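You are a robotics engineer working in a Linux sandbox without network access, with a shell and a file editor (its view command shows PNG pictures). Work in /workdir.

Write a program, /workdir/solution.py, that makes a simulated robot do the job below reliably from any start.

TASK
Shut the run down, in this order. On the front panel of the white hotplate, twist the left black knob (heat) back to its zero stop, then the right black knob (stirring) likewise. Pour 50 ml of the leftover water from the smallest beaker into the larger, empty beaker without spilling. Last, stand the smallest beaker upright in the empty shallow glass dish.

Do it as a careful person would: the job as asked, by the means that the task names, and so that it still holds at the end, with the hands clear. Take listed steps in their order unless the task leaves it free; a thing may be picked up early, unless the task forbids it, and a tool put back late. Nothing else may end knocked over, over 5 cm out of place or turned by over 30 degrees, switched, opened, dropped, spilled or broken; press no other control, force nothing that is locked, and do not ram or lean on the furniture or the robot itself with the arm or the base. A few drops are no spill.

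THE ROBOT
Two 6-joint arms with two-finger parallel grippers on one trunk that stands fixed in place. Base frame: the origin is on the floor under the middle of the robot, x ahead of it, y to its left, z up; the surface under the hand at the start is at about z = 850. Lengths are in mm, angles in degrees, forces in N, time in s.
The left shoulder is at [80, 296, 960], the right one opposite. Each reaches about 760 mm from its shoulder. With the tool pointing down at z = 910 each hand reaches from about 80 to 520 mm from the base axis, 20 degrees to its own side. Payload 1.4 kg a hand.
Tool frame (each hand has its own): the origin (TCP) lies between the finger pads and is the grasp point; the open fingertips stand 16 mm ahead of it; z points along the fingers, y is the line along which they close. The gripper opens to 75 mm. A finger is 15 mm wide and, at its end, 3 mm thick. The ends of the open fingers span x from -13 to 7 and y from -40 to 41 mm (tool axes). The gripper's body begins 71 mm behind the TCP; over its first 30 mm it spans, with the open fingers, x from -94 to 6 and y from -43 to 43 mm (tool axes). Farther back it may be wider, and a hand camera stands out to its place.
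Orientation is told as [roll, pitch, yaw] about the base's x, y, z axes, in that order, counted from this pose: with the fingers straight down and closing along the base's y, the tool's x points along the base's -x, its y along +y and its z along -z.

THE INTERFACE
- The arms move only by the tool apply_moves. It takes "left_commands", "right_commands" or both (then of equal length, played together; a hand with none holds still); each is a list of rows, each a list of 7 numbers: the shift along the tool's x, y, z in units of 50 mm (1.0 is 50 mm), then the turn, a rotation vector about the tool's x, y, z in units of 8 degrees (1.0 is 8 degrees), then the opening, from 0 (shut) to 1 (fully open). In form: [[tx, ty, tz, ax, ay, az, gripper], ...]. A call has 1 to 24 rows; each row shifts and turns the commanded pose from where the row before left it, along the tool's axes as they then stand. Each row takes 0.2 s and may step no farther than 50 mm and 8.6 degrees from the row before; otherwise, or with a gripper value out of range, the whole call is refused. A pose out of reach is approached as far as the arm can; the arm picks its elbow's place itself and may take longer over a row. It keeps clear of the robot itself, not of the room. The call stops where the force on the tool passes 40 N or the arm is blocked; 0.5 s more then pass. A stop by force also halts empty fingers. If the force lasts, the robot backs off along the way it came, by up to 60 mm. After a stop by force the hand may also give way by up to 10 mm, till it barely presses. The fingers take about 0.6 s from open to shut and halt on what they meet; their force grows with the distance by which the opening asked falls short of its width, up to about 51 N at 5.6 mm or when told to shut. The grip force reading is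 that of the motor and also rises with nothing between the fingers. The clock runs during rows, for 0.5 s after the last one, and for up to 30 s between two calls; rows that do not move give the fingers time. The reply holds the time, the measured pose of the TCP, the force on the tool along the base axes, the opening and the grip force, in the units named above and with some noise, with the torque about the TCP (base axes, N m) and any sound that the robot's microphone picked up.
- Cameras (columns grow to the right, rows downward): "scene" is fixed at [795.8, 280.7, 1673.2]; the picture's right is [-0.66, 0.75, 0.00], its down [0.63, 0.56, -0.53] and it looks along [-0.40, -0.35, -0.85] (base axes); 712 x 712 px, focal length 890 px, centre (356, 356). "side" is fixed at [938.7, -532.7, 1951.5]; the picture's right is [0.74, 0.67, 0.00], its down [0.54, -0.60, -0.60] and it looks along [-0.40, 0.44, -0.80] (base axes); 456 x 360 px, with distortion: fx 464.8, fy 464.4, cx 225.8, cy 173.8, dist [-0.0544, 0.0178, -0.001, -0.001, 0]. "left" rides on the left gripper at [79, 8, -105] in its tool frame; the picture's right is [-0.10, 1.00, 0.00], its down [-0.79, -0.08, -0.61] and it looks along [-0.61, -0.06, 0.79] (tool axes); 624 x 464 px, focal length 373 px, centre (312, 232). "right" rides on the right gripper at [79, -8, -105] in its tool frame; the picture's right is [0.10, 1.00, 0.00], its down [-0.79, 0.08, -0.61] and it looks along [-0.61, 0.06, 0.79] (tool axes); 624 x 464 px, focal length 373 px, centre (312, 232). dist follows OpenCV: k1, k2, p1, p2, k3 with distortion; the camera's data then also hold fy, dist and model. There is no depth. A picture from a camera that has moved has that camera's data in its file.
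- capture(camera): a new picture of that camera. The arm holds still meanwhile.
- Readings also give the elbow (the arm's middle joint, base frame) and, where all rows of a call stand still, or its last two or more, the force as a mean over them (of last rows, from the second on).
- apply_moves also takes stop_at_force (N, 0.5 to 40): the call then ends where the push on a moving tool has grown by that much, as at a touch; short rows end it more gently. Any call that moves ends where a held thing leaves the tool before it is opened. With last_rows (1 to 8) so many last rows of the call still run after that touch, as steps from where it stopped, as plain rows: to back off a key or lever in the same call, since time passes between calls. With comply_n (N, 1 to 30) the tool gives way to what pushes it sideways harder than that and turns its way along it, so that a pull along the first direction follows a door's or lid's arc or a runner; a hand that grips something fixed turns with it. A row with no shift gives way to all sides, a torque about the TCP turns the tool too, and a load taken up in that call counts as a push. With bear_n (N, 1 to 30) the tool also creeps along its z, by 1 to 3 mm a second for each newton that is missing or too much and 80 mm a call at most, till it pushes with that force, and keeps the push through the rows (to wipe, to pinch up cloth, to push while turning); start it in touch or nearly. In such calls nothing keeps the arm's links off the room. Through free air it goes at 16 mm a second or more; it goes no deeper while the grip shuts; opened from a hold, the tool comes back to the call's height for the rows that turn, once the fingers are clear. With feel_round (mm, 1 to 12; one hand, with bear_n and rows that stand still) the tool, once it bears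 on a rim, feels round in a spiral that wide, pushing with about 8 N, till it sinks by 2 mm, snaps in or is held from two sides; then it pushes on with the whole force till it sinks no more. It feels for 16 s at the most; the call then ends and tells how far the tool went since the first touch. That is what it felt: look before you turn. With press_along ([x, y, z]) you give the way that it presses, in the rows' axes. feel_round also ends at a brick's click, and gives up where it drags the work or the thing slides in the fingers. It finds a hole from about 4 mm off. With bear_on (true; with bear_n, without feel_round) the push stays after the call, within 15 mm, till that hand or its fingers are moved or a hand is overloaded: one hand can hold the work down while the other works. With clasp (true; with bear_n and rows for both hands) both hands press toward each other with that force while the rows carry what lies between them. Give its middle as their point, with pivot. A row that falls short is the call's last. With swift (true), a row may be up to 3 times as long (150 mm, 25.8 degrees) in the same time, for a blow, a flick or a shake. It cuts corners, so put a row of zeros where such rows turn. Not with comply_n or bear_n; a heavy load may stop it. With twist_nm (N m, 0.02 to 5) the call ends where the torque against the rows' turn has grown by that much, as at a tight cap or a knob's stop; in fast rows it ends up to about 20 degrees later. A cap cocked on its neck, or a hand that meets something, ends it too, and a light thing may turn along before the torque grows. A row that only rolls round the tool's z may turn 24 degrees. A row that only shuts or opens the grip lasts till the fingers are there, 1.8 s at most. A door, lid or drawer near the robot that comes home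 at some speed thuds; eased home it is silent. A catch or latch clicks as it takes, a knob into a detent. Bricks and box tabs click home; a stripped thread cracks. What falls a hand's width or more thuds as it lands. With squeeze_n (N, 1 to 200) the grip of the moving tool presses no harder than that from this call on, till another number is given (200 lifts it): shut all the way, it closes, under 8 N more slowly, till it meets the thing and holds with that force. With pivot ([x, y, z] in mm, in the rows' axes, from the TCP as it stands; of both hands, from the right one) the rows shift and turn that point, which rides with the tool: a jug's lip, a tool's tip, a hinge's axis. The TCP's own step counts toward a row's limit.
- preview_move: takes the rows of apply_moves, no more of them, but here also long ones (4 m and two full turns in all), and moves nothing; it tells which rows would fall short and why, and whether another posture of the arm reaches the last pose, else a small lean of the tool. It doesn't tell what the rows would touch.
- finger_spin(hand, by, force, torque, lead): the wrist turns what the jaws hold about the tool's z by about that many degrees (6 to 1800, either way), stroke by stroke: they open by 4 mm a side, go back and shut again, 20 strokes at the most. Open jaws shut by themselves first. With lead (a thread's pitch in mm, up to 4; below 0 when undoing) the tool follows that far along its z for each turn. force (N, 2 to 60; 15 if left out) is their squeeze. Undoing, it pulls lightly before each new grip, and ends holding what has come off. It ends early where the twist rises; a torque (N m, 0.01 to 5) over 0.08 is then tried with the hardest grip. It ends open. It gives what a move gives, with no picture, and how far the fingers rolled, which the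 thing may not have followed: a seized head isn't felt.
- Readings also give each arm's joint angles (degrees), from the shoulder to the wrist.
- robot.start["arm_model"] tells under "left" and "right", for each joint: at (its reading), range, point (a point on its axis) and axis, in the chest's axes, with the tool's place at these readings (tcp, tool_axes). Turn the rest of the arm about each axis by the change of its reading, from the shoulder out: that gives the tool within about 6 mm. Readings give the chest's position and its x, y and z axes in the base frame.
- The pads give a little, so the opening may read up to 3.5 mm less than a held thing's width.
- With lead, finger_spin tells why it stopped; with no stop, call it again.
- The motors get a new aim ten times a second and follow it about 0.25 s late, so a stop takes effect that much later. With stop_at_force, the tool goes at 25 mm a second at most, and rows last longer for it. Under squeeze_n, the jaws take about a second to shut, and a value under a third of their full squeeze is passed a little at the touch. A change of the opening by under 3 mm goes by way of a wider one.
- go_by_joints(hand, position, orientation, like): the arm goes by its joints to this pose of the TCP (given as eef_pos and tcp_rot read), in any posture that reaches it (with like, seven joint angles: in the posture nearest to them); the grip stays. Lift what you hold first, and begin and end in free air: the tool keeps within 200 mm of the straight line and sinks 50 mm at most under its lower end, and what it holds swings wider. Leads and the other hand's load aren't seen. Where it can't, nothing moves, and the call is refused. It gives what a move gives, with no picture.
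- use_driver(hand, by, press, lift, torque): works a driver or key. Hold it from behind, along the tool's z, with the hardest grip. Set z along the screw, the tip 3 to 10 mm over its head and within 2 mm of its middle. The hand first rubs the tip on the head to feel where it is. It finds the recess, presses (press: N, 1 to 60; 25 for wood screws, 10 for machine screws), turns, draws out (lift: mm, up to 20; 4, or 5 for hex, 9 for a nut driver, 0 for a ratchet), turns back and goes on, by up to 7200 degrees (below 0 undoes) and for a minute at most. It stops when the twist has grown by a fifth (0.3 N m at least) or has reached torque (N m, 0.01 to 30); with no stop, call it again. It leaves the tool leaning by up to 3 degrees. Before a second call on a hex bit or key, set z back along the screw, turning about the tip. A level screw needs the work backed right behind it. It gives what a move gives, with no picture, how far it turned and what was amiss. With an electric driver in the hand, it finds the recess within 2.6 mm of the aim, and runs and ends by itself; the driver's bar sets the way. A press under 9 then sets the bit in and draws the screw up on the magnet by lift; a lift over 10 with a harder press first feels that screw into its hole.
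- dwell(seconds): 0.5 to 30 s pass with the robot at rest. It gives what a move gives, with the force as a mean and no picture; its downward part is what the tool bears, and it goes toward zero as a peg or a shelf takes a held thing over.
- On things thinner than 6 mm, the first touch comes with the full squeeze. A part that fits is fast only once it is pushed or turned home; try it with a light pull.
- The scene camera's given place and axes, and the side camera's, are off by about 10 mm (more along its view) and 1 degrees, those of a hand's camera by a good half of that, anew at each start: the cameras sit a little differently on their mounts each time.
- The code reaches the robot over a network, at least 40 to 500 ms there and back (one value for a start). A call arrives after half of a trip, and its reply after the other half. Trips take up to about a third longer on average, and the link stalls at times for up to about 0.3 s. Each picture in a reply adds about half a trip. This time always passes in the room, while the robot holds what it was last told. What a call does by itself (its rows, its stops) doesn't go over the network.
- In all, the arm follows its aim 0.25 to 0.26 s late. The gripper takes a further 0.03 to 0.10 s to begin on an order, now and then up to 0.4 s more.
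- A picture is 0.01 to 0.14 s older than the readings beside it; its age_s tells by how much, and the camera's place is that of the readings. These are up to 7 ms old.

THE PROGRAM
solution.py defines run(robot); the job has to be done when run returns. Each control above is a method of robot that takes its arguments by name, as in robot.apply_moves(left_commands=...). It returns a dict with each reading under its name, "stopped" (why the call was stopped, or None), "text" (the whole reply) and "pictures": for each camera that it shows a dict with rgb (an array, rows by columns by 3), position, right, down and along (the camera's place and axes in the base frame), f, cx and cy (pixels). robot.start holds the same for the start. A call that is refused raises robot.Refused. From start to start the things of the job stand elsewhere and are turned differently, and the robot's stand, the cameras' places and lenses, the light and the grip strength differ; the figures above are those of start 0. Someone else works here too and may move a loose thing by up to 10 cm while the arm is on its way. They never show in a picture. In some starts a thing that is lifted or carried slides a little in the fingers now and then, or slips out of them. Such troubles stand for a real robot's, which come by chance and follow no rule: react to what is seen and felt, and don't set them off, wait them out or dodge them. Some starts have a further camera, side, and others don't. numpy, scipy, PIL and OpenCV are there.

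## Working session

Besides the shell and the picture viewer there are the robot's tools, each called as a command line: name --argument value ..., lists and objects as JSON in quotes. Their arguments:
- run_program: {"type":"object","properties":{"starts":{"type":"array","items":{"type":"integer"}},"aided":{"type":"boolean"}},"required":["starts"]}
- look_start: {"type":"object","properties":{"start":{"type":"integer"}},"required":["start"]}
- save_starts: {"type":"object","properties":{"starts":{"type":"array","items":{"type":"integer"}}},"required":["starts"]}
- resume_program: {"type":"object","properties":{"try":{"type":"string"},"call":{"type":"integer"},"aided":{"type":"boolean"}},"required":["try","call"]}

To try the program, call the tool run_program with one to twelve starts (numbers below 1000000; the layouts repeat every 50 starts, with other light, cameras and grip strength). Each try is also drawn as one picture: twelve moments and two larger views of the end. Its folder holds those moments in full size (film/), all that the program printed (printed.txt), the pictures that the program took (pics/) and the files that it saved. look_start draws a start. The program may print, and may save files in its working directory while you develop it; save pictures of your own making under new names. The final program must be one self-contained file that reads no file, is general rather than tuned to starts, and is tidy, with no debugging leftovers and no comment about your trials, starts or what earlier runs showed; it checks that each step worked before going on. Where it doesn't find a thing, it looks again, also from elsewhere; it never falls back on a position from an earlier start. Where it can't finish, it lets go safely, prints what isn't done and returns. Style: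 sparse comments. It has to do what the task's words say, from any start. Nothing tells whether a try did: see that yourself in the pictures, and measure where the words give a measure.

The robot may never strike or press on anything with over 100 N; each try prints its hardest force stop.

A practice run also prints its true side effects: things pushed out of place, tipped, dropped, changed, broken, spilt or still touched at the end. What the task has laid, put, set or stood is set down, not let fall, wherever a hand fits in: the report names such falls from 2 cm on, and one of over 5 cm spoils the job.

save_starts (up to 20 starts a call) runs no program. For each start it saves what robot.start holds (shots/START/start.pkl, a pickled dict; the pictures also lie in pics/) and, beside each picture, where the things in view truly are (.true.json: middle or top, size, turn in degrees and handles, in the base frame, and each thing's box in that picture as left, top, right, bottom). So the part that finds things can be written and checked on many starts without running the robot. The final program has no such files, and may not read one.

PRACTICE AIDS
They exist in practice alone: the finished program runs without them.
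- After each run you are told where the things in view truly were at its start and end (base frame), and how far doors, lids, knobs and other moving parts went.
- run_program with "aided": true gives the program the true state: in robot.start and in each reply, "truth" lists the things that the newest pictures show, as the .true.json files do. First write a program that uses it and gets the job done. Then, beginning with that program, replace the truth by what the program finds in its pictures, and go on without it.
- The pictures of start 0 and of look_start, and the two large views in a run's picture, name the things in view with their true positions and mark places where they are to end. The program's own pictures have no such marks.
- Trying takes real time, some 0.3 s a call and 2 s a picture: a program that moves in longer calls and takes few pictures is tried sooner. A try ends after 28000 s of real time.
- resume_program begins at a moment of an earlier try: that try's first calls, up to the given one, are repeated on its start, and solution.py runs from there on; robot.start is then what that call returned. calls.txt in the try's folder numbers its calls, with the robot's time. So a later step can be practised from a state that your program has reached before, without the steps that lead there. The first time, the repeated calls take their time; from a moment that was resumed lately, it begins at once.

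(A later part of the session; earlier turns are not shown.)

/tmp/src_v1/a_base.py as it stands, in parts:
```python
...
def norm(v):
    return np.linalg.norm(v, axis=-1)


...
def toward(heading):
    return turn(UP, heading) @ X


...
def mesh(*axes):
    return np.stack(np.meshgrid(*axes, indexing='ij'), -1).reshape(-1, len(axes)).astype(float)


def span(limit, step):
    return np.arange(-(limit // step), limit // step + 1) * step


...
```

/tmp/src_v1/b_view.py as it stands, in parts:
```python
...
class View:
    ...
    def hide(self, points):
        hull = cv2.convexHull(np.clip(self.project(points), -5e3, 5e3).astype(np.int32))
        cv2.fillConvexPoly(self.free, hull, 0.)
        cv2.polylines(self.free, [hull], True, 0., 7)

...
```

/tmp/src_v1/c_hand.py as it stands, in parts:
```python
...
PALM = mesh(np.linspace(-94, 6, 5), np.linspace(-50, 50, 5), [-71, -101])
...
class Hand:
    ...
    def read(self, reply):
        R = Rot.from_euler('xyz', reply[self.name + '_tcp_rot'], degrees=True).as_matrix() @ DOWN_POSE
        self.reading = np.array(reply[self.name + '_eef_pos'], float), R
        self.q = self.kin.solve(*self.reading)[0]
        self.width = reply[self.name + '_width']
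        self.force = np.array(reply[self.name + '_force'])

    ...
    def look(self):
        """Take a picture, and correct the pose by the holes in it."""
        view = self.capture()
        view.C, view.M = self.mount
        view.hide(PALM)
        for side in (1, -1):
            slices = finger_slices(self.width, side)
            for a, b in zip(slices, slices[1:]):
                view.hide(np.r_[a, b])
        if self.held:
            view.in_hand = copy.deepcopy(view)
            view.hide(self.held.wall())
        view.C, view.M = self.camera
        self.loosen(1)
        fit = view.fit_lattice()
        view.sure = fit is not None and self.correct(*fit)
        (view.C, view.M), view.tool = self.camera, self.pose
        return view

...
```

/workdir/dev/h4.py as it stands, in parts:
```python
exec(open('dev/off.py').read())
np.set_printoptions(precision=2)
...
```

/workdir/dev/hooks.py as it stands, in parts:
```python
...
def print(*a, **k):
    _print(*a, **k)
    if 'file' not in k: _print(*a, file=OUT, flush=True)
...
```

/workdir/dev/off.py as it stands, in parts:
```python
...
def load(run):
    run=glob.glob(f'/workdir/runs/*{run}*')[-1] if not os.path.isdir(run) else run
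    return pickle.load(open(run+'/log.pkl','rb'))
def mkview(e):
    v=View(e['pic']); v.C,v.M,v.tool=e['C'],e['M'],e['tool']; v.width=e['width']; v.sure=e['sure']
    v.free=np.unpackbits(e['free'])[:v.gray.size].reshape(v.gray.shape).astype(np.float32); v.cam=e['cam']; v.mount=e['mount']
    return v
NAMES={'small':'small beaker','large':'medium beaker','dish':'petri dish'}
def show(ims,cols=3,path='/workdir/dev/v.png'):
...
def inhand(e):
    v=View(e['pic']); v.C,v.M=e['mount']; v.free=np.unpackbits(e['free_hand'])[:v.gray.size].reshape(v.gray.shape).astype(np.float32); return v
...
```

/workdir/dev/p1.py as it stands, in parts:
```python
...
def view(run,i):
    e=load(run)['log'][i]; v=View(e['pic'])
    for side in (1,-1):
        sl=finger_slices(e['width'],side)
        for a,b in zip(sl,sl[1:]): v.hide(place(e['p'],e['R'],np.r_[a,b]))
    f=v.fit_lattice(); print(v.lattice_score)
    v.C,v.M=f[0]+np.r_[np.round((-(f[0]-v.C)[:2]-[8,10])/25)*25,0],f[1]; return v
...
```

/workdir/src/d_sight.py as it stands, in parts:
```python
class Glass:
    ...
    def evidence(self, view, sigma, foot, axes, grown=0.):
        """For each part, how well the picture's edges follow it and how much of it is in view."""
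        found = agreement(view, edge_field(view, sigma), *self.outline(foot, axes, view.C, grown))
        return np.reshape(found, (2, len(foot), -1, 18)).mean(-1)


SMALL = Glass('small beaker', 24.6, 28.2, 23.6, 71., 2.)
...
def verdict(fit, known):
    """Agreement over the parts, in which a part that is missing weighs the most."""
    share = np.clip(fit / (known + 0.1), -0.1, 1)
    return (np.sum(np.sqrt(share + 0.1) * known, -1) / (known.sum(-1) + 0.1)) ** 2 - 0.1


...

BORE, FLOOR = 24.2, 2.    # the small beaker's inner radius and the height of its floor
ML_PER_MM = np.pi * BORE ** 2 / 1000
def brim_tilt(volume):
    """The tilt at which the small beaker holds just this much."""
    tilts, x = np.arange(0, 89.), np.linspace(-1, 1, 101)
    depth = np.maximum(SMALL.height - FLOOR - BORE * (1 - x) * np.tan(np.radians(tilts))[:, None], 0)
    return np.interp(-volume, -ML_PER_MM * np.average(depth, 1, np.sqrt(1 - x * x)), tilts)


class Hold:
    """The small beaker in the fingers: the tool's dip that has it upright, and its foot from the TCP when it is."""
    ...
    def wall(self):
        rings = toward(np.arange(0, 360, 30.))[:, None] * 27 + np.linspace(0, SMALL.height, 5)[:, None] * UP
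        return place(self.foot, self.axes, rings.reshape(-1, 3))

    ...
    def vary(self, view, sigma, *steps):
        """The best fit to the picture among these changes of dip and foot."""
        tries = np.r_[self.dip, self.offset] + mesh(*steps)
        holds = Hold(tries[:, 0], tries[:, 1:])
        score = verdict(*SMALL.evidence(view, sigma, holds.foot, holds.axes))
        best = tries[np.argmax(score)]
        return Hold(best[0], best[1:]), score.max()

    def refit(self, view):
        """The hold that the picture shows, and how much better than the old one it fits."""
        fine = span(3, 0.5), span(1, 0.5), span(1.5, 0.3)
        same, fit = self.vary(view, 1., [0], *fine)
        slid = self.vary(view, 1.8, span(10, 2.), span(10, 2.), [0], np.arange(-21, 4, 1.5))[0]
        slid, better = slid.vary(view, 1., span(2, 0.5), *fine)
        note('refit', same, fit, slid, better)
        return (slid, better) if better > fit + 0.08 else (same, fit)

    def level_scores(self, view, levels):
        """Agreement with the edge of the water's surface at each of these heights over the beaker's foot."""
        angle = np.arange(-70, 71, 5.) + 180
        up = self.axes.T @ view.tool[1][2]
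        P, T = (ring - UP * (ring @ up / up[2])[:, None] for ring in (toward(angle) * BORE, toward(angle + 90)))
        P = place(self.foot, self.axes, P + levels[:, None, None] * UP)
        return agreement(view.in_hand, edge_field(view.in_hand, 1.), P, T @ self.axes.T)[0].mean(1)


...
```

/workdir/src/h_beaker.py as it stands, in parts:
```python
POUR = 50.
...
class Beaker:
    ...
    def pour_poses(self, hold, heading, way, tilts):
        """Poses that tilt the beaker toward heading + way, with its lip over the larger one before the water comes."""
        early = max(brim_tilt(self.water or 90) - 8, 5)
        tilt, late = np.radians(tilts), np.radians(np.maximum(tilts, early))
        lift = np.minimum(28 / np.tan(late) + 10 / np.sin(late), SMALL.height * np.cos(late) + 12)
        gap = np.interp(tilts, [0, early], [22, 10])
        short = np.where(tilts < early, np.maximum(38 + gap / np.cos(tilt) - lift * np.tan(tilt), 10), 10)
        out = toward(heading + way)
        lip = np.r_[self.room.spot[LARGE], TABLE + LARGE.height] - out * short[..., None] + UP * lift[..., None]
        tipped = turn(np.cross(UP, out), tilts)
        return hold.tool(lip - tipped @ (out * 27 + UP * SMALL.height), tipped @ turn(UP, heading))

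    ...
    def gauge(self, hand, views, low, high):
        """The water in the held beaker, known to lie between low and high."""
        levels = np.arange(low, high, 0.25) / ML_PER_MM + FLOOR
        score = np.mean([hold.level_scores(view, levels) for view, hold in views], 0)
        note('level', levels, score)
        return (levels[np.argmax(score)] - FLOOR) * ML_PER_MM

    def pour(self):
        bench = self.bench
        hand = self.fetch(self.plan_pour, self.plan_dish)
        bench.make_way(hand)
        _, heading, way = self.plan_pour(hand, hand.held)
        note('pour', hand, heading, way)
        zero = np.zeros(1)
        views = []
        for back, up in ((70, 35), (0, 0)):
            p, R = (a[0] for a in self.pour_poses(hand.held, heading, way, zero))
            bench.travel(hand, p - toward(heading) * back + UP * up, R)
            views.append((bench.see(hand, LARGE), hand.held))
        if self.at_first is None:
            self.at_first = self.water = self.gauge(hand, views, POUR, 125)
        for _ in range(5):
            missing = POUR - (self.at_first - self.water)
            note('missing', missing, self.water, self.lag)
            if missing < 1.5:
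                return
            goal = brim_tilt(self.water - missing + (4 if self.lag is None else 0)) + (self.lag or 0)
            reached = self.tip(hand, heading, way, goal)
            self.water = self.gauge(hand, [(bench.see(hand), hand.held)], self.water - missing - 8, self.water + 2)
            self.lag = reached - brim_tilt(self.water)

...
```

```bash
cd /workdir && cat > dev/h5.py <<'E'
exec(open('dev/off.py').read())
np.set_printoptions(precision=2)
data=[]
for run,H0 in (('009_start100',Hold(41,(1.5,0,-37.9))),('010_start150',Hold(41.2,(2.3,0,-40.5)))):
    for i,e in enumerate(load(run)['log']):
        if 'held' in e: data.append((run[:3],i,e,H0))
for r,i,e,H0 in data:
    if r=='010':
        v=mkview(e); v.in_hand=inhand(e); lv=np.arange(5,66,.1); sc=H0.level_scores(v,lv); pk=[i for i in range(len(sc)) if sc[i]==sc[max(i-15,0):i+16].max()]
        print(i,e['truth']['small beaker'].get('tilt'),[(round(float(lv[i]),1),round(float(sc[i]),2)) for i in sorted(pk,key=lambda i:-sc[i])[:4]])
for mask in (1,0):
    out=[]
    for r,i,e,H0 in data:
        v=inhand(e)
        if not mask: v.free[:]=1
        same,fit=H0.vary(v,1.,[0],span(2,.5),span(1,.5),span(.9,.3))
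        tries=mesh(span(16,2.),span(12,2.),[0],np.arange(-21,8,1.5)); tries=tries[norm(tries)>6]+np.r_[H0.dip,H0.offset]
        H=Hold(tries[:,0],tries[:,1:]); sc=verdict(*SMALL.evidence(v,1.8,H.foot,H.axes)); b=tries[np.argmax(sc)]
        f,ff=Hold(b[0],b[1:]).vary(v,1.,span(1.5,.5),span(1.5,.5),span(1,.5),span(.9,.3))
        out.append(fit-ff)
        if not mask: print(r,i,same.offset,f'{fit:.2f}',f'{f.dip:.0f}',f.offset,f'{ff:.2f}')
    print(np.array(out))
E
python dev/h5.py
```

```text
11 0 [(44.3, 0.72), (10.7, 0.63), (29.7, 0.57), (26.5, 0.54)]
12 1 [(44.1, 0.75), (10.6, 0.59), (12.7, 0.57), (65.1, 0.51)]
13 1 [(44.1, 0.73), (10.4, 0.57), (65.0, 0.52), (14.1, 0.5)]
14 40 [(46.7, 0.53), (20.4, 0.51), (27.2, 0.24), (15.5, 0.2)]
15 68 [(59.8, 0.29), (52.7, 0.19), (62.4, 0.18), (57.3, 0.17)]
16 1 [(18.5, 0.69), (10.0, 0.62), (26.0, 0.44), (65.3, 0.43)]
17 61 [(46.6, 0.4), (44.1, 0.32), (27.7, 0.18), (50.6, 0.15)]
18 76 [(45.6, 0.14), (48.2, 0.13), (41.4, 0.12), (36.3, 0.12)]
19 8 [(5.5, 0.89), (12.3, 0.81), (47.2, 0.64), (58.0, 0.37)]
20 9 [(6.0, 0.84), (12.2, 0.84), (63.2, 0.51), (42.1, 0.4)]
21 1 [(12.2, 0.77), (52.2, 0.56), (28.0, 0.54), (21.6, 0.21)]
[ 0.03  0.05  0.01  0.   -0.07 -0.04 -0.02 -0.21  0.06  0.07  0.1  -0.02 -0.12  0.08 -0.08 -0.07 -0.04 -0.03 -0.06]
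009 11 [  2.    0.5 -37.9] 0.60 38 [  8.5   0.  -35.8] 0.56
009 12 [  1.    0.  -37.9] 0.55 39 [ 13.   -0.5 -34.3] 0.52
009 13 [  1.5   0.5 -37.9] 0.51 39 [ 10.   -0.5 -35.5] 0.51
009 14 [  0.    0.  -38.5] 0.48 38 [ -3.   -0.5 -37.9] 0.49
009 15 [  1.    0.5 -38.2] 0.48 42 [ -3.   -1.  -38.8] 0.44
009 16 [  2.    0.  -37.9] 0.49 39 [ 10.5  -0.5 -35.5] 0.47
009 17 [  2.    0.5 -38.2] 0.45 54 [ -4.    0.  -34.6] 0.38
009 18 [ -0.5   1.  -37. ] 0.26 25 [ -1.5   0.  -39.1] 0.39
010 11 [  2.3  -0.5 -40.2] 0.53 49 [ -3.7  -0.5 -37.5] 0.48
010 12 [  2.8  -0.5 -40.2] 0.51 38 [ 13.8  -0.5 -36.3] 0.48
010 13 [  1.3  -1.  -40.5] 0.55 37 [ 11.3   0.  -36.3] 0.44
010 14 [  0.3  -1.  -40.8] 0.49 42 [ -2.2  -1.  -40.8] 0.48
010 15 [  2.3   1.  -40.5] 0.44 58 [ -5.7  -1.  -37.5] 0.41
010 16 [  1.8  -0.5 -40.5] 0.52 49 [ -1.7  -0.5 -37.8] 0.44
010 17 [  3.3   1.  -40.5] 0.47 51 [ -3.2  -1.  -36.9] 0.48
010 18 [  2.8   0.5 -40.8] 0.43 51 [ -5.2  -1.  -37.5] 0.43
010 19 [  2.3  -1.  -40.5] 0.48 46 [  0.8  -1.  -39.6] 0.49
010 20 [  2.8  -0.5 -40.5] 0.44 34 [ 11.3   0.  -43.2] 0.48
010 21 [  2.8  -1.  -40.8] 0.33 29 [  4.8  -1.  -41.7] 0.36
[ 0.04  0.03 -0.   -0.02  0.04  0.02  0.07 -0.13  0.05  0.03  0.11  0.01  0.03  0.08 -0.    0.   -0.01 -0.04 -0.03]
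```

```bash
cd /workdir && python - <<'E'
def sub(f,a,b,n=1):
    s=open(f).read(); assert s.count(a)>=1,(f,a); open(f,'w').write(s.replace(a,b))
f='src/d_sight.py'
sub(f,"BORE, FLOOR = 24.2, 2. ","BORE, FLOOR = 23., 2. ")
sub(f,"self.vary(view, 1.8, span(10, 2.), span(10, 2.), [0], np.arange(-21, 4, 1.5))[0]","self.vary(view, 1.8, span(4, 2.), span(4, 2.), [0], np.arange(-21, 4, 1.5))[0]")
sub(f,"better > fit + 0.08","better > fit + 0.1")
sub(f,"toward(angle) * BORE,","toward(angle) * SMALL.base,")
sub('src/c_hand.py','''        view.hide(PALM)
''','''        view.in_hand = copy.deepcopy(view)
        view.hide(PALM)
''')
sub('src/c_hand.py','''            view.in_hand = copy.deepcopy(view)
            view.hide(self.held.wall())''','''            view.hide(self.held.wall())''')
sub('src/h_beaker.py',"self.gauge(hand, views, POUR, 125)","self.gauge(hand, views, POUR, 105)")
sub('src/h_beaker.py',"brim_tilt(self.water or 90)","brim_tilt(self.water or 80)")
E
python - <<'E'
exec(open('/workdir/dev/off.py').read())
print([(l,round((l-2)*ML_PER_MM,1),round(brim_tilt((l-2)*ML_PER_MM),1)) for l in (44.1,42.9,18.5,12.2,14)])
E
cat > dev/x5.py <<'E'
E
./build.sh hooks
```

```text
[(44.1, 70.0, np.float64(49.5)), (42.9, 68.0, np.float64(50.7)), (18.5, 27.4, np.float64(70.0)), (12.2, 17.0, np.float64(75.6)), (14, 19.9, np.float64(73.9))]
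```

run_program --starts '[51,53,58,77,83,85]' --aided true

```text
start 51: the program ran to its end; ended at 210 s after 104 calls; force stops 0; side effects: none; picture: runs/011_start51/film.png
truly, at the start (base frame, mm): heat knob middle [714.0, 138.0, 922.0], turned to 90.0 degrees (shut 0.0, open 280.0); stirring speed knob middle [714.0, 92.0, 922.0], turned to 90.0 degrees (shut 0.0, open 280.0); small beaker middle [572.0, -84.0, 886.0], turned 124.0 degrees; medium beaker middle [612.0, -279.0, 898.0], turned 41.0 degrees; petri dish middle [467.0, 102.0, 857.0], turned 118.0 degrees; red crocodile clip middle [671.0, -521.0, 855.0], turned 0.0 degrees
truly, at the end (base frame, mm): heat knob middle [714.0, 138.0, 922.0], turned to 0.0 degrees (shut 0.0, open 280.0); stirring speed knob middle [714.0, 92.0, 922.0], turned to 0.0 degrees (shut 0.0, open 280.0); small beaker middle [464.0, 100.0, 890.0], turned 146.0 degrees; medium beaker middle [612.0, -279.0, 898.0], turned 41.0 degrees; petri dish middle [467.0, 102.0, 857.0], turned 118.0 degrees
truly, parts that move: heat knob turns from 0 (shut) to 280 (open) degrees: 90 at the start, -0 to 90 on the way, 0 at the end; stirring speed knob turns from 0 (shut) to 280 (open) degrees: 90 at the start, -0 to 90 on the way, 0 at the end; boss head clamp slides from -40 (shut) to 60 (open) mm: -20 at the start, -20 to -20 on the way, -20 at the end; clamp thumb screw turns from 0 (shut) to 180 (open) degrees: 0 at the start, 0 to 0 on the way, 0 at the end

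start 53: the program ran to its end; ended at 173 s after 93 calls; force stops 0; side effects: beaker tipped; spilled 69 ml or g; something was spilt; picture: runs/011_start53/film.png
truly, at the start (base frame, mm): heat knob middle [614.0, 188.0, 922.0], turned to 90.0 degrees (shut 0.0, open 280.0); stirring speed knob middle [614.0, 142.0, 922.0], turned to 90.0 degrees (shut 0.0, open 280.0); small beaker middle [406.0, -36.0, 886.0], turned -168.0 degrees; medium beaker middle [455.0, -207.0, 898.0], turned -131.0 degrees; petri dish middle [418.0, 245.0, 857.0], turned -23.0 degrees; purge tube connector middle [682.0, 165.0, 1019.0], turned -90.0 degrees; hotplate stirrer middle [708.0, 165.0, 1051.0], turned -90.0 degrees; purge tube middle [715.0, 212.0, 1036.0]; cell stand middle [750.0, 168.0, 953.0], turned -90.0 degrees; vent tube connector middle [748.0, 202.0, 1004.0], turned -90.0 degrees; vent tube middle [752.0, 248.0, 1028.0]; glass cell middle [761.0, 158.0, 988.0], turned -90.0 degrees; cell cap middle [748.0, 165.0, 1024.0], turned -90.0 degrees; rinse beaker middle [802.0, 300.0, 895.0], turned -108.0 degrees; paper strip middle [748.0, -318.0, 850.0], its own corners [[718.0, -46.0, 850.0], [719.0, -590.0, 850.0], [777.0, -590.0, 850.0], [776.0, -46.0, 850.0]], 100% lying open
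truly, at the end (base frame, mm): heat knob middle [614.0, 188.0, 922.0], turned to 0.0 degrees (shut 0.0, open 280.0); stirring speed knob middle [614.0, 142.0, 922.0], turned to -0.0 degrees (shut 0.0, open 280.0); small beaker middle [433.0, -104.0, 876.0], turned 155.0 degrees; medium beaker middle [455.0, -207.0, 898.0], turned -131.0 degrees; petri dish middle [418.0, 245.0, 857.0], turned -23.0 degrees; purge tube connector middle [682.0, 165.0, 1019.0], turned -90.0 degrees; red crocodile clip middle [571.0, -471.0, 855.0], turned 0.0 degrees; purge tube middle [715.0, 212.0, 1036.0]; hotplate stirrer middle [708.0, 165.0, 1051.0], turned -90.0 degrees; cell cap middle [748.0, 165.0, 1024.0], turned -90.0 degrees; glass cell middle [761.0, 158.0, 988.0], turned -90.0 degrees; cell stand middle [750.0, 168.0, 953.0], turned -90.0 degrees; vent tube connector middle [748.0, 202.0, 1004.0], turned -90.0 degrees; vent tube middle [752.0, 248.0, 1028.0]
truly, parts that move: heat knob turns from 0 (shut) to 280 (open) degrees: 90 at the start, -0 to 90 on the way, 0 at the end; stirring speed knob turns from 0 (shut) to 280 (open) degrees: 90 at the start, -0 to 90 on the way, -0 at the end; boss head clamp slides from -40 (shut) to 60 (open) mm: -20 at the start, -20 to -20 on the way, -20 at the end; clamp thumb screw turns from 0 (shut) to 180 (open) degrees: 0 at the start, 0 to 0 on the way, 0 at the end
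  STOP left 72 stopped in row 10 (left hand): the held thing left the tool; the commanded pose is now the measured one [] [ 497.1  -78.7 1030. ] [-3.   1.7 -1.5]
Starting the step over: the beaker slipped out of the fingers.
Traceback (most recent call last):
  File "solution.py", line 1289, in run
    try: main(robot)
         ~~~~^^^^^^^
  File "solution.py", line 1199, in run
    attempt(bench, beaker.pour)
    ~~~~~~~^^^^^^^^^^^^^^^^^^^^
  File "solution.py", line 1179, in attempt
    bench.survey()
    ~~~~~~~~~~~~^^
  File "solution.py", line 862, in survey
    raise Trouble('not everything could be found')
<run_path>.Trouble: not everything could be found

start 58: the program ran to its end; ended at 329 s after 154 calls; force stops 0; side effects: none; picture: runs/011_start58/film.png
truly, at the start (base frame, mm): heat knob middle [714.0, 238.0, 922.0], turned to 90.0 degrees (shut 0.0, open 280.0); stirring speed knob middle [714.0, 192.0, 922.0], turned to 90.0 degrees (shut 0.0, open 280.0); small beaker middle [659.0, 74.0, 886.0], turned 132.0 degrees; medium beaker middle [613.0, -181.0, 898.0], turned 125.0 degrees; petri dish middle [579.0, 282.0, 857.0], turned 53.0 degrees; red crocodile clip middle [671.0, -421.0, 855.0], turned 0.0 degrees; purge tube connector middle [782.0, 215.0, 1019.0], turned -90.0 degrees; hotplate stirrer middle [808.0, 215.0, 1051.0], turned -90.0 degrees; purge tube middle [815.0, 262.0, 1036.0]
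truly, at the end (base frame, mm): heat knob middle [714.0, 238.0, 922.0], turned to 0.0 degrees (shut 0.0, open 280.0); stirring speed knob middle [714.0, 192.0, 922.0], turned to -0.0 degrees (shut 0.0, open 280.0); small beaker middle [579.0, 283.0, 890.0], turned -111.0 degrees; medium beaker middle [613.0, -181.0, 898.0], turned 125.0 degrees; petri dish middle [579.0, 282.0, 857.0], turned 53.0 degrees; red crocodile clip middle [671.0, -421.0, 855.0], turned 0.0 degrees
truly, parts that move: heat knob turns from 0 (shut) to 280 (open) degrees: 90 at the start, -0 to 90 on the way, 0 at the end; stirring speed knob turns from 0 (shut) to 280 (open) degrees: 90 at the start, -0 to 90 on the way, -0 at the end; boss head clamp slides from -40 (shut) to 60 (open) mm: -20 at the start, -20 to -20 on the way, -20 at the end; clamp thumb screw turns from 0 (shut) to 180 (open) degrees: 0 at the start, 0 to 0 on the way, 0 at the end

start 77: the program ran to its end; ended at 338 s after 202 calls; force stops 0; side effects: none; picture: runs/011_start77/film.png
truly, at the start (base frame, mm): heat knob middle [714.0, 238.0, 922.0], turned to 90.0 degrees (shut 0.0, open 280.0); stirring speed knob middle [714.0, 192.0, 922.0], turned to 90.0 degrees (shut 0.0, open 280.0); small beaker middle [631.0, 107.0, 886.0], turned 18.0 degrees; medium beaker middle [638.0, -50.0, 898.0], turned -110.0 degrees; petri dish middle [440.0, 116.0, 857.0], turned -116.0 degrees; red crocodile clip middle [671.0, -421.0, 855.0], turned 0.0 degrees; purge tube connector middle [782.0, 215.0, 1019.0], turned -90.0 degrees; hotplate stirrer middle [808.0, 215.0, 1051.0], turned -90.0 degrees; purge tube middle [815.0, 262.0, 1036.0]
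truly, at the end (base frame, mm): heat knob middle [737.0, 228.0, 922.0], turned to 0.9 degrees (shut 0.0, open 280.0); stirring speed knob middle [741.0, 182.0, 922.0], turned to 11.6 degrees (shut 0.0, open 280.0); small beaker middle [631.0, 107.0, 886.0], turned 18.0 degrees; medium beaker middle [638.0, -50.0, 898.0], turned -110.0 degrees; petri dish middle [440.0, 116.0, 857.0], turned -116.0 degrees; purge tube connector middle [803.0, 210.0, 1019.0], turned -86.0 degrees; purge tube middle [835.0, 260.0, 1036.0]; glass cell middle [883.0, 209.0, 988.0], turned -86.0 degrees; cell cap middle [869.0, 215.0, 1024.0], turned -86.0 degrees; hotplate stirrer middle [833.0, 213.0, 1051.0], turned -85.0 degrees; cell stand middle [871.0, 217.0, 953.0], turned -86.0 degrees; vent tube connector middle [867.0, 251.0, 1004.0], turned -86.0 degrees; vent tube middle [869.0, 298.0, 1027.0]; boss head clamp middle [911.0, 285.0, 1122.0], slid to -20.0 (shut -40.0, open 60.0); clamp thumb screw middle [928.0, 245.0, 1122.0], turned to 0.0 degrees (shut 0.0, open 180.0); rinse beaker middle [902.0, 350.0, 895.0], turned -108.0 degrees
truly, parts that move: heat knob turns from 0 (shut) to 280 (open) degrees: 90 at the start, -0 to 90 on the way, 0.9 at the end; stirring speed knob turns from 0 (shut) to 280 (open) degrees: 90 at the start, -0 to 90.1 on the way, 11.6 at the end; boss head clamp slides from -40 (shut) to 60 (open) mm: -20 at the start, -20 to -20 on the way, -20 at the end; clamp thumb screw turns from 0 (shut) to 180 (open) degrees: 0 at the start, 0 to 0 on the way, 0 at the end
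  STOP left 146 stopped in row 7 (left hand): the held thing left the tool; the commanded pose is now the measured one [] [748.3 178.2 939.2] [-6.4  1.2 -1.2]
  STOP left 164 stopped in row 9 (left hand): the held thing left the tool; the commanded pose is now the measured one [] [751.8 178.1 940.2] [-11.7   1.7  -0.5]
  STOP left 179 stopped in row 1 (left hand): the held thing left the tool; the commanded pose is now the measured one [] [748.  176.8 939. ] [-9.8  1.4 -1.7]
Traceback (most recent call last):
  File "solution.py", line 1289, in run
    try: main(robot)
         ~~~~^^^^^^^
  File "solution.py", line 1197, in run
    attempt(bench, knobs.zero, knob)
    ~~~~~~~^^^^^^^^^^^^^^^^^^^^^^^^^
  File "solution.py", line 1180, in attempt
    return step(*arguments)
  File "solution.py", line 973, in zero
    raise Trouble(f'the {knob} knob does not go to its stop')
<run_path>.Trouble: the stirring knob does not go to its stop

start 83: the program ran to its end; ended at 275 s after 180 calls; force stops 0; side effects: vent connector was pushed out of place; vent connector came off; picture: runs/011_start83/film.png
truly, at the start (base frame, mm): heat knob middle [714.0, 188.0, 922.0], turned to 90.0 degrees (shut 0.0, open 280.0); stirring speed knob middle [714.0, 142.0, 922.0], turned to 90.0 degrees (shut 0.0, open 280.0); small beaker middle [566.0, 114.0, 886.0], turned -86.0 degrees; medium beaker middle [556.0, -144.0, 898.0], turned 106.0 degrees; petri dish middle [519.0, -9.0, 857.0], turned 118.0 degrees; red crocodile clip middle [671.0, -471.0, 855.0], turned 0.0 degrees; purge tube connector middle [782.0, 165.0, 1019.0], turned -90.0 degrees; hotplate stirrer middle [808.0, 165.0, 1051.0], turned -90.0 degrees
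truly, at the end (base frame, mm): heat knob middle [722.0, 190.0, 922.0], turned to 0.0 degrees (shut 0.0, open 280.0); stirring speed knob middle [721.0, 144.0, 922.0], turned to 89.2 degrees (shut 0.0, open 280.0); small beaker middle [566.0, 114.0, 886.0], turned -86.0 degrees; medium beaker middle [556.0, -144.0, 898.0], turned 106.0 degrees; petri dish middle [519.0, -9.0, 857.0], turned 118.0 degrees; purge tube connector middle [789.0, 165.0, 1019.0], turned -91.0 degrees; hotplate stirrer middle [816.0, 165.0, 1051.0], turned -91.0 degrees; purge tube middle [824.0, 212.0, 1036.0]; cell stand middle [856.0, 167.0, 953.0], turned -91.0 degrees; glass cell middle [868.0, 157.0, 988.0], turned -91.0 degrees; vent tube connector middle [860.0, 216.0, 979.0], turned -94.0 degrees; cell cap middle [855.0, 164.0, 1024.0], turned -91.0 degrees; vent tube middle [864.0, 257.0, 1024.0]; rinse beaker middle [902.0, 300.0, 895.0], turned -108.0 degrees; boss head clamp middle [900.0, 229.0, 1122.0], slid to -20.0 (shut -40.0, open 60.0); clamp thumb screw middle [914.0, 188.0, 1122.0], turned to 0.0 degrees (shut 0.0, open 180.0)
truly, parts that move: heat knob turns from 0 (shut) to 280 (open) degrees: 90 at the start, 0 to 90 on the way, 0 at the end; stirring speed knob turns from 0 (shut) to 280 (open) degrees: 90 at the start, 89.2 to 90 on the way, 89.2 at the end; boss head clamp slides from -40 (shut) to 60 (open) mm: -20 at the start, -20 to -20 on the way, -20 at the end; clamp thumb screw turns from 0 (shut) to 180 (open) degrees: 0 at the start, 0 to 0 on the way, 0 at the end
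Traceback (most recent call last):
  File "solution.py", line 1289, in run
    try: main(robot)
         ~~~~^^^^^^^
  File "solution.py", line 1197, in run
    attempt(bench, knobs.zero, knob)
    ~~~~~~~^^^^^^^^^^^^^^^^^^^^^^^^^
  File "solution.py", line 1180, in attempt
    return step(*arguments)
  File "solution.py", line 973, in zero
    raise Trouble(f'the {knob} knob does not go to its stop')
<run_path>.Trouble: the heat knob does not go to its stop

start 85: the program ran to its end; ended at 374 s after 170 calls; force stops 0; side effects: none; picture: runs/011_start85/film.png
truly, at the start (base frame, mm): heat knob middle [714.0, 188.0, 922.0], turned to 90.0 degrees (shut 0.0, open 280.0); stirring speed knob middle [714.0, 142.0, 922.0], turned to 90.0 degrees (shut 0.0, open 280.0); small beaker middle [631.0, -36.0, 886.0], turned -49.0 degrees; medium beaker middle [535.0, -99.0, 898.0], turned -104.0 degrees; petri dish middle [589.0, 225.0, 857.0], turned -120.0 degrees; red crocodile clip middle [671.0, -471.0, 855.0], turned 0.0 degrees; purge tube connector middle [782.0, 165.0, 1019.0], turned -90.0 degrees; hotplate stirrer middle [808.0, 165.0, 1051.0], turned -90.0 degrees
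truly, at the end (base frame, mm): heat knob middle [714.0, 188.0, 922.0], turned to 0.0 degrees (shut 0.0, open 280.0); stirring speed knob middle [714.0, 142.0, 922.0], turned to -0.0 degrees (shut 0.0, open 280.0); small beaker middle [631.0, -36.0, 886.0], turned -49.0 degrees; medium beaker middle [535.0, -99.0, 898.0], turned -104.0 degrees; petri dish middle [589.0, 225.0, 857.0], turned -120.0 degrees; red crocodile clip middle [671.0, -471.0, 855.0], turned 0.0 degrees
truly, parts that move: heat knob turns from 0 (shut) to 280 (open) degrees: 90 at the start, -0 to 90 on the way, 0 at the end; stirring speed knob turns from 0 (shut) to 280 (open) degrees: 90 at the start, -0 to 90.2 on the way, -0 at the end; boss head clamp slides from -40 (shut) to 60 (open) mm: -20 at the start, -20 to -20 on the way, -20 at the end; clamp thumb screw turns from 0 (shut) to 180 (open) degrees: 0 at the start, 0 to 0 on the way, 0 at the end
Starting the step over: the small beaker does not show where it was.
Starting the step over: the small beaker does not show where it was.
Starting the step over: the small beaker does not show where it was.
Starting the step over: the small beaker does not show where it was.
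Starting the step over: the small beaker does not show where it was.
Starting the step over: the small beaker does not show where it was.
Starting the step over: the small beaker does not show where it was.
Starting the step over: the small beaker does not show where it was.
Traceback (most recent call last):
  File "solution.py", line 1289, in run
    try: main(robot)
         ~~~~^^^^^^^
  File "solution.py", line 1199, in run
    attempt(bench, beaker.pour)
    ~~~~~~~^^^^^^^^^^^^^^^^^^^^
  File "solution.py", line 1189, in attempt
    raise Trouble('it had to start over too often')
<run_path>.Trouble: it had to start over too often
```

```bash
cd /workdir; sed -n '/pick /,$p' runs/011_start53/trace.txt | cut -c1-190 | grep -v 'track' | head -40; sed -n '66,74p' runs/011_start53/calls.txt | cut -c1-250
```

```text
  pick 43.81 left Hold(30.0,[  6.   0. -52.]) -43.69
      c62 t120.2 left rows 11 p [349.3  22.8 960.4] qerr [-0.2  0.3 -0.4 -0.  -0.3 -0.2] bias [ 0.4 -0.  -0.   0.1  0.3  0.1] F [-1.1  2.  -0.5] w 74.9
[20] c63 t120 look left sure True score 70 jump [-0.8  0.3 -0.6] [0.1 0.1 0.1] tcp [348.7  23.3 959.4]
      c64 t123.1 left rows 9 p [370.9   1.5 901. ] qerr [ 0.1 -0.1  0.1 -0.4  0.4  0.1] bias [ 0.3  0.1 -0.2  0.1  0.2  0. ] F [-0.5 -0.1  1.9] w 74.9
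[21] c65 t123 look left sure True score 33 jump [-2.  -1.1  0.1] [ 0.  -0.  -0.1] tcp [368.7   0.2 901.2]
      c66 t125.8 left rows 8 p [408.1 -34.7 902.6] qerr [ 0.1  0.1 -0.1  0.2  0.5  0.2] bias [ 0.4  0.1 -0.1 -0.1  0.3  0.1] F [-4.1  1.9  0. ] w 74.9
[22] c67 t126 look left sure True score 27 jump [-0.1  0.  -0.4] [ 0.  -0.1 -0.1] tcp [407.8 -34.9 902.2]
      c68 t127.1 left rows 2 p [410.8 -35.8 902.8] qerr [ 0.1  0.1 -0.1 -0.  -0.  -0.1] bias [ 0.4  0.1 -0.2 -0.   0.5  0.1] F [-3.2  2.2  0. ] w 74.9
      c69 t130.0 left rows 6 p [412.  -35.6 903.5] qerr [ 0.1  0.1  0.2 -0.2 -0.3 -0.3] bias [ 0.4  0.2 -0.2 -0.   0.5  0.1] F [ 0.1 -1.8  2.6] w 53.6
  closed 53.60
      c70 t131.8 left rows 6 p [413.1 -34.8 935. ] qerr [ 0.1  0.2 -0.3  0.6 -0.2 -0.2] bias [ 0.4  0.2 -0.2 -0.   0.5  0.1] F [-1.3  1.9 -3.9] w 53.6
[23] c71 t132 look left sure True score 49 jump [-0.5  0.2 -0.8] [0.1 0.2 0.1] tcp [412.8 -34.6 933.8]
  refit Hold(29.9,[  5.1   0.  -53.5]) 0.43 Hold(30.9,[  4.6   0.  -53.5]) 0.44
  hold Hold(29.9,[  5.1   0.  -53.5]) 0.43 centre [416.6 -38.1 915.8] tilt 0.36 err [ 8.6 -4.1 -0.2] true tilt 0
  pour left -71.65 -65
  STOP left 72 stopped in row 10 (left hand): the held thing left the tool; the commanded pose is now the measured one [] [ 497.1  -78.7 1030. ] [-3.   1.7 -1.5]
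      c72 t135.8 left rows 10 p [ 497.1  -78.7 1030. ] qerr [0. 0. 0. 0. 0. 0.] bias [ 0.5  0.3 -0.3  0.2  0.4  0. ] F [-3.   1.7 -1.5] w 30.7
Starting the step over: the beaker slipped out of the fingers.
      c73 t137.4 left rows 3 p [ 497.1  -77.7 1028.8] qerr [ 0.1  0.  -0.2  0.   0.1  0. ] bias [ 0.5  0.3 -0.3  0.2  0.4  0. ] F [-0.7  0.4 -0.6] w 74.9
      c74 t138.7 right rows 3 p [ 320.7 -300.4 1067.1] qerr [-0.1 -0.1  0.4 -0.1 -0.2 -0.1] bias [ 0.1  0.2 -0.1 -0.1 -0.   0.1] F [ 0.1 -0.1 -0.1] w 74.6
      c75 t142.4 left rows 14 p [ 319.2  220.5 1067.2] qerr [-0.2  0.7 -0.2  0.3 -0.3  0.1] bias [ 0.5  0.3 -0.3  0.2  0.4  0. ] F [ 2.1 -3.3  3.4] w 74.9
      c76 t144.5 right rows 7 p [ 331.  -271.  1058.6] qerr [ 0.3 -0.6  0.3 -0.2  0.1 -0.2] bias [ 0.1  0.2 -0.1 -0.1 -0.   0.1] F [-1.8 -1.4 -3.6] w 74.6
[24] c77 t144 look right sure True score 191 jump [-0.2  0.3  0.1] [ 0.3 -0.2 -0.1] tcp [ 331.  -270.5 1059.2]
      c78 t147.2 right rows 8 p [ 350.3 -101.8 1060.4] qerr [ 0.4 -0.   0.2 -0.3  0.4  0.1] bias [ 0.2 -0.1  0.  -0.2  0.  -0. ] F [-2.  -2.8 -2.6] w 74.6
[25] c79 t147 look right sure True score 196 jump [ 0.3 -0.2 -0.4] [-0.4 -0.1 -0. ] tcp [ 350.7 -102.4 1059.9]
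      c80 t150.1 right rows 9 p [ 320.  -299.  1067.6] qerr [-0.7 -0.   0.6 -0.3 -0.9 -0.5] bias [ 0.4 -0.1  0.1 -0.3  0.2  0. ] F [1.  1.3 1.4] w 74.6
      c81 t152.4 left rows 8 p [ 338.    80.4 1058.4] qerr [-0.3  0.5 -1.   0.4 -0.2 -0.1] bias [ 0.4  0.5 -0.4  0.3  0.3  0. ] F [-1.8  2.9 -3.3] w 74.9
[26] c82 t152 look left sure True score 197 jump [1.5 1.  0.4] [-0.2 -0.3  0.4] tcp [ 339.9   81.9 1059.4]
      c83 t154.9 left rows 7 p [ 331.3  208.8 1061.2] qerr [-0.  -0.2  0.4  0.1  0.2  0. ] bias [ 0.3  0.7 -0.8  0.5  0.2 -0. ] F [ 2.3 -3.1  2.5] w 74.9
[27] c84 t155 look left sure True score 174 jump [-0.4 -0.1  0.8] [-0.2 -0.  -0.2] tcp [ 330.9  208.1 1062.1]
  survey larger beaker [ 461.5 -208.5] c 0.57 seen 2.77 err [ 6.5 -1.5] 
  survey small beaker [378. 233.] c 0.20 seen 0.50 err [-55. 337.] 
  survey dish [424. 243.] c 0.44 seen 1.34 err [ 6. -2.] 
      c85 t160.8 right rows 9 p [ 438.8 -221.4 1028.7] qerr [ 0.1  0.4 -0.8  0.3 -0.1  0.1] bias [ 0.1 -0.1  0.3 -0.4 -0.2 -0.2] F [-4.5 -1.6 -4.5] w 74.6
[28] c86 t161 look right sure True score 197 jump [0.7 0.1 0.9] [ 0.3  0.  -0. ] tcp [ 439.6 -221.  1029.8]
      c87 t163.7 right rows 9 p [ 400.7  -20.5 1039.6] qerr [ 0.3  0.3 -0.5  0.5  0.5  0. ] bias [ 0.1  0.1  0.  -0.3 -0.2 -0.2] F [-8.4 -7.9 -6.5] w 74.6
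[29] c88 t164 look right sure True score 190 jump [-0.3  0.4 -0.4] [-0.4 -0.   0. ] tcp [ 400.4  -20.5 1038.8]
      c89 t167.5 right rows 13 p [ 319.7 -298.6 1067.2] qerr [-0.5 -0.1  0.6 -0.5 -0.3 -0.1] bias [ 0.2  0.2 -0.2 -0.1 -0.  -0.2] F [ 2.  -1.1  4.4] w 74.6
      c90 t169.7 left rows 7 p [ 429.3  150.7 1029.1] qerr [-0.1  0.1 -0.4  0.1 -0.3 -0.1] bias [ 0.3  0.7 -0.6  0.5  0.3 -0. ] F [-3.7  3.  -3.1] w 74.9
[30] c91 t170 look left sure True score 189 jump [ 0.9  1.2 -0.3] [0.1 0.1 0.2] tcp [ 430.2  152.4 1028.6]
66 125.8 s apply_moves
67 125.9 s capture
68 127.1 s apply_moves
69 130.0 s apply_moves
70 131.8 s apply_moves
71 132.0 s capture
72 135.8 s apply_moves
73 137.4 s apply_moves
74 138.7 s apply_moves
```

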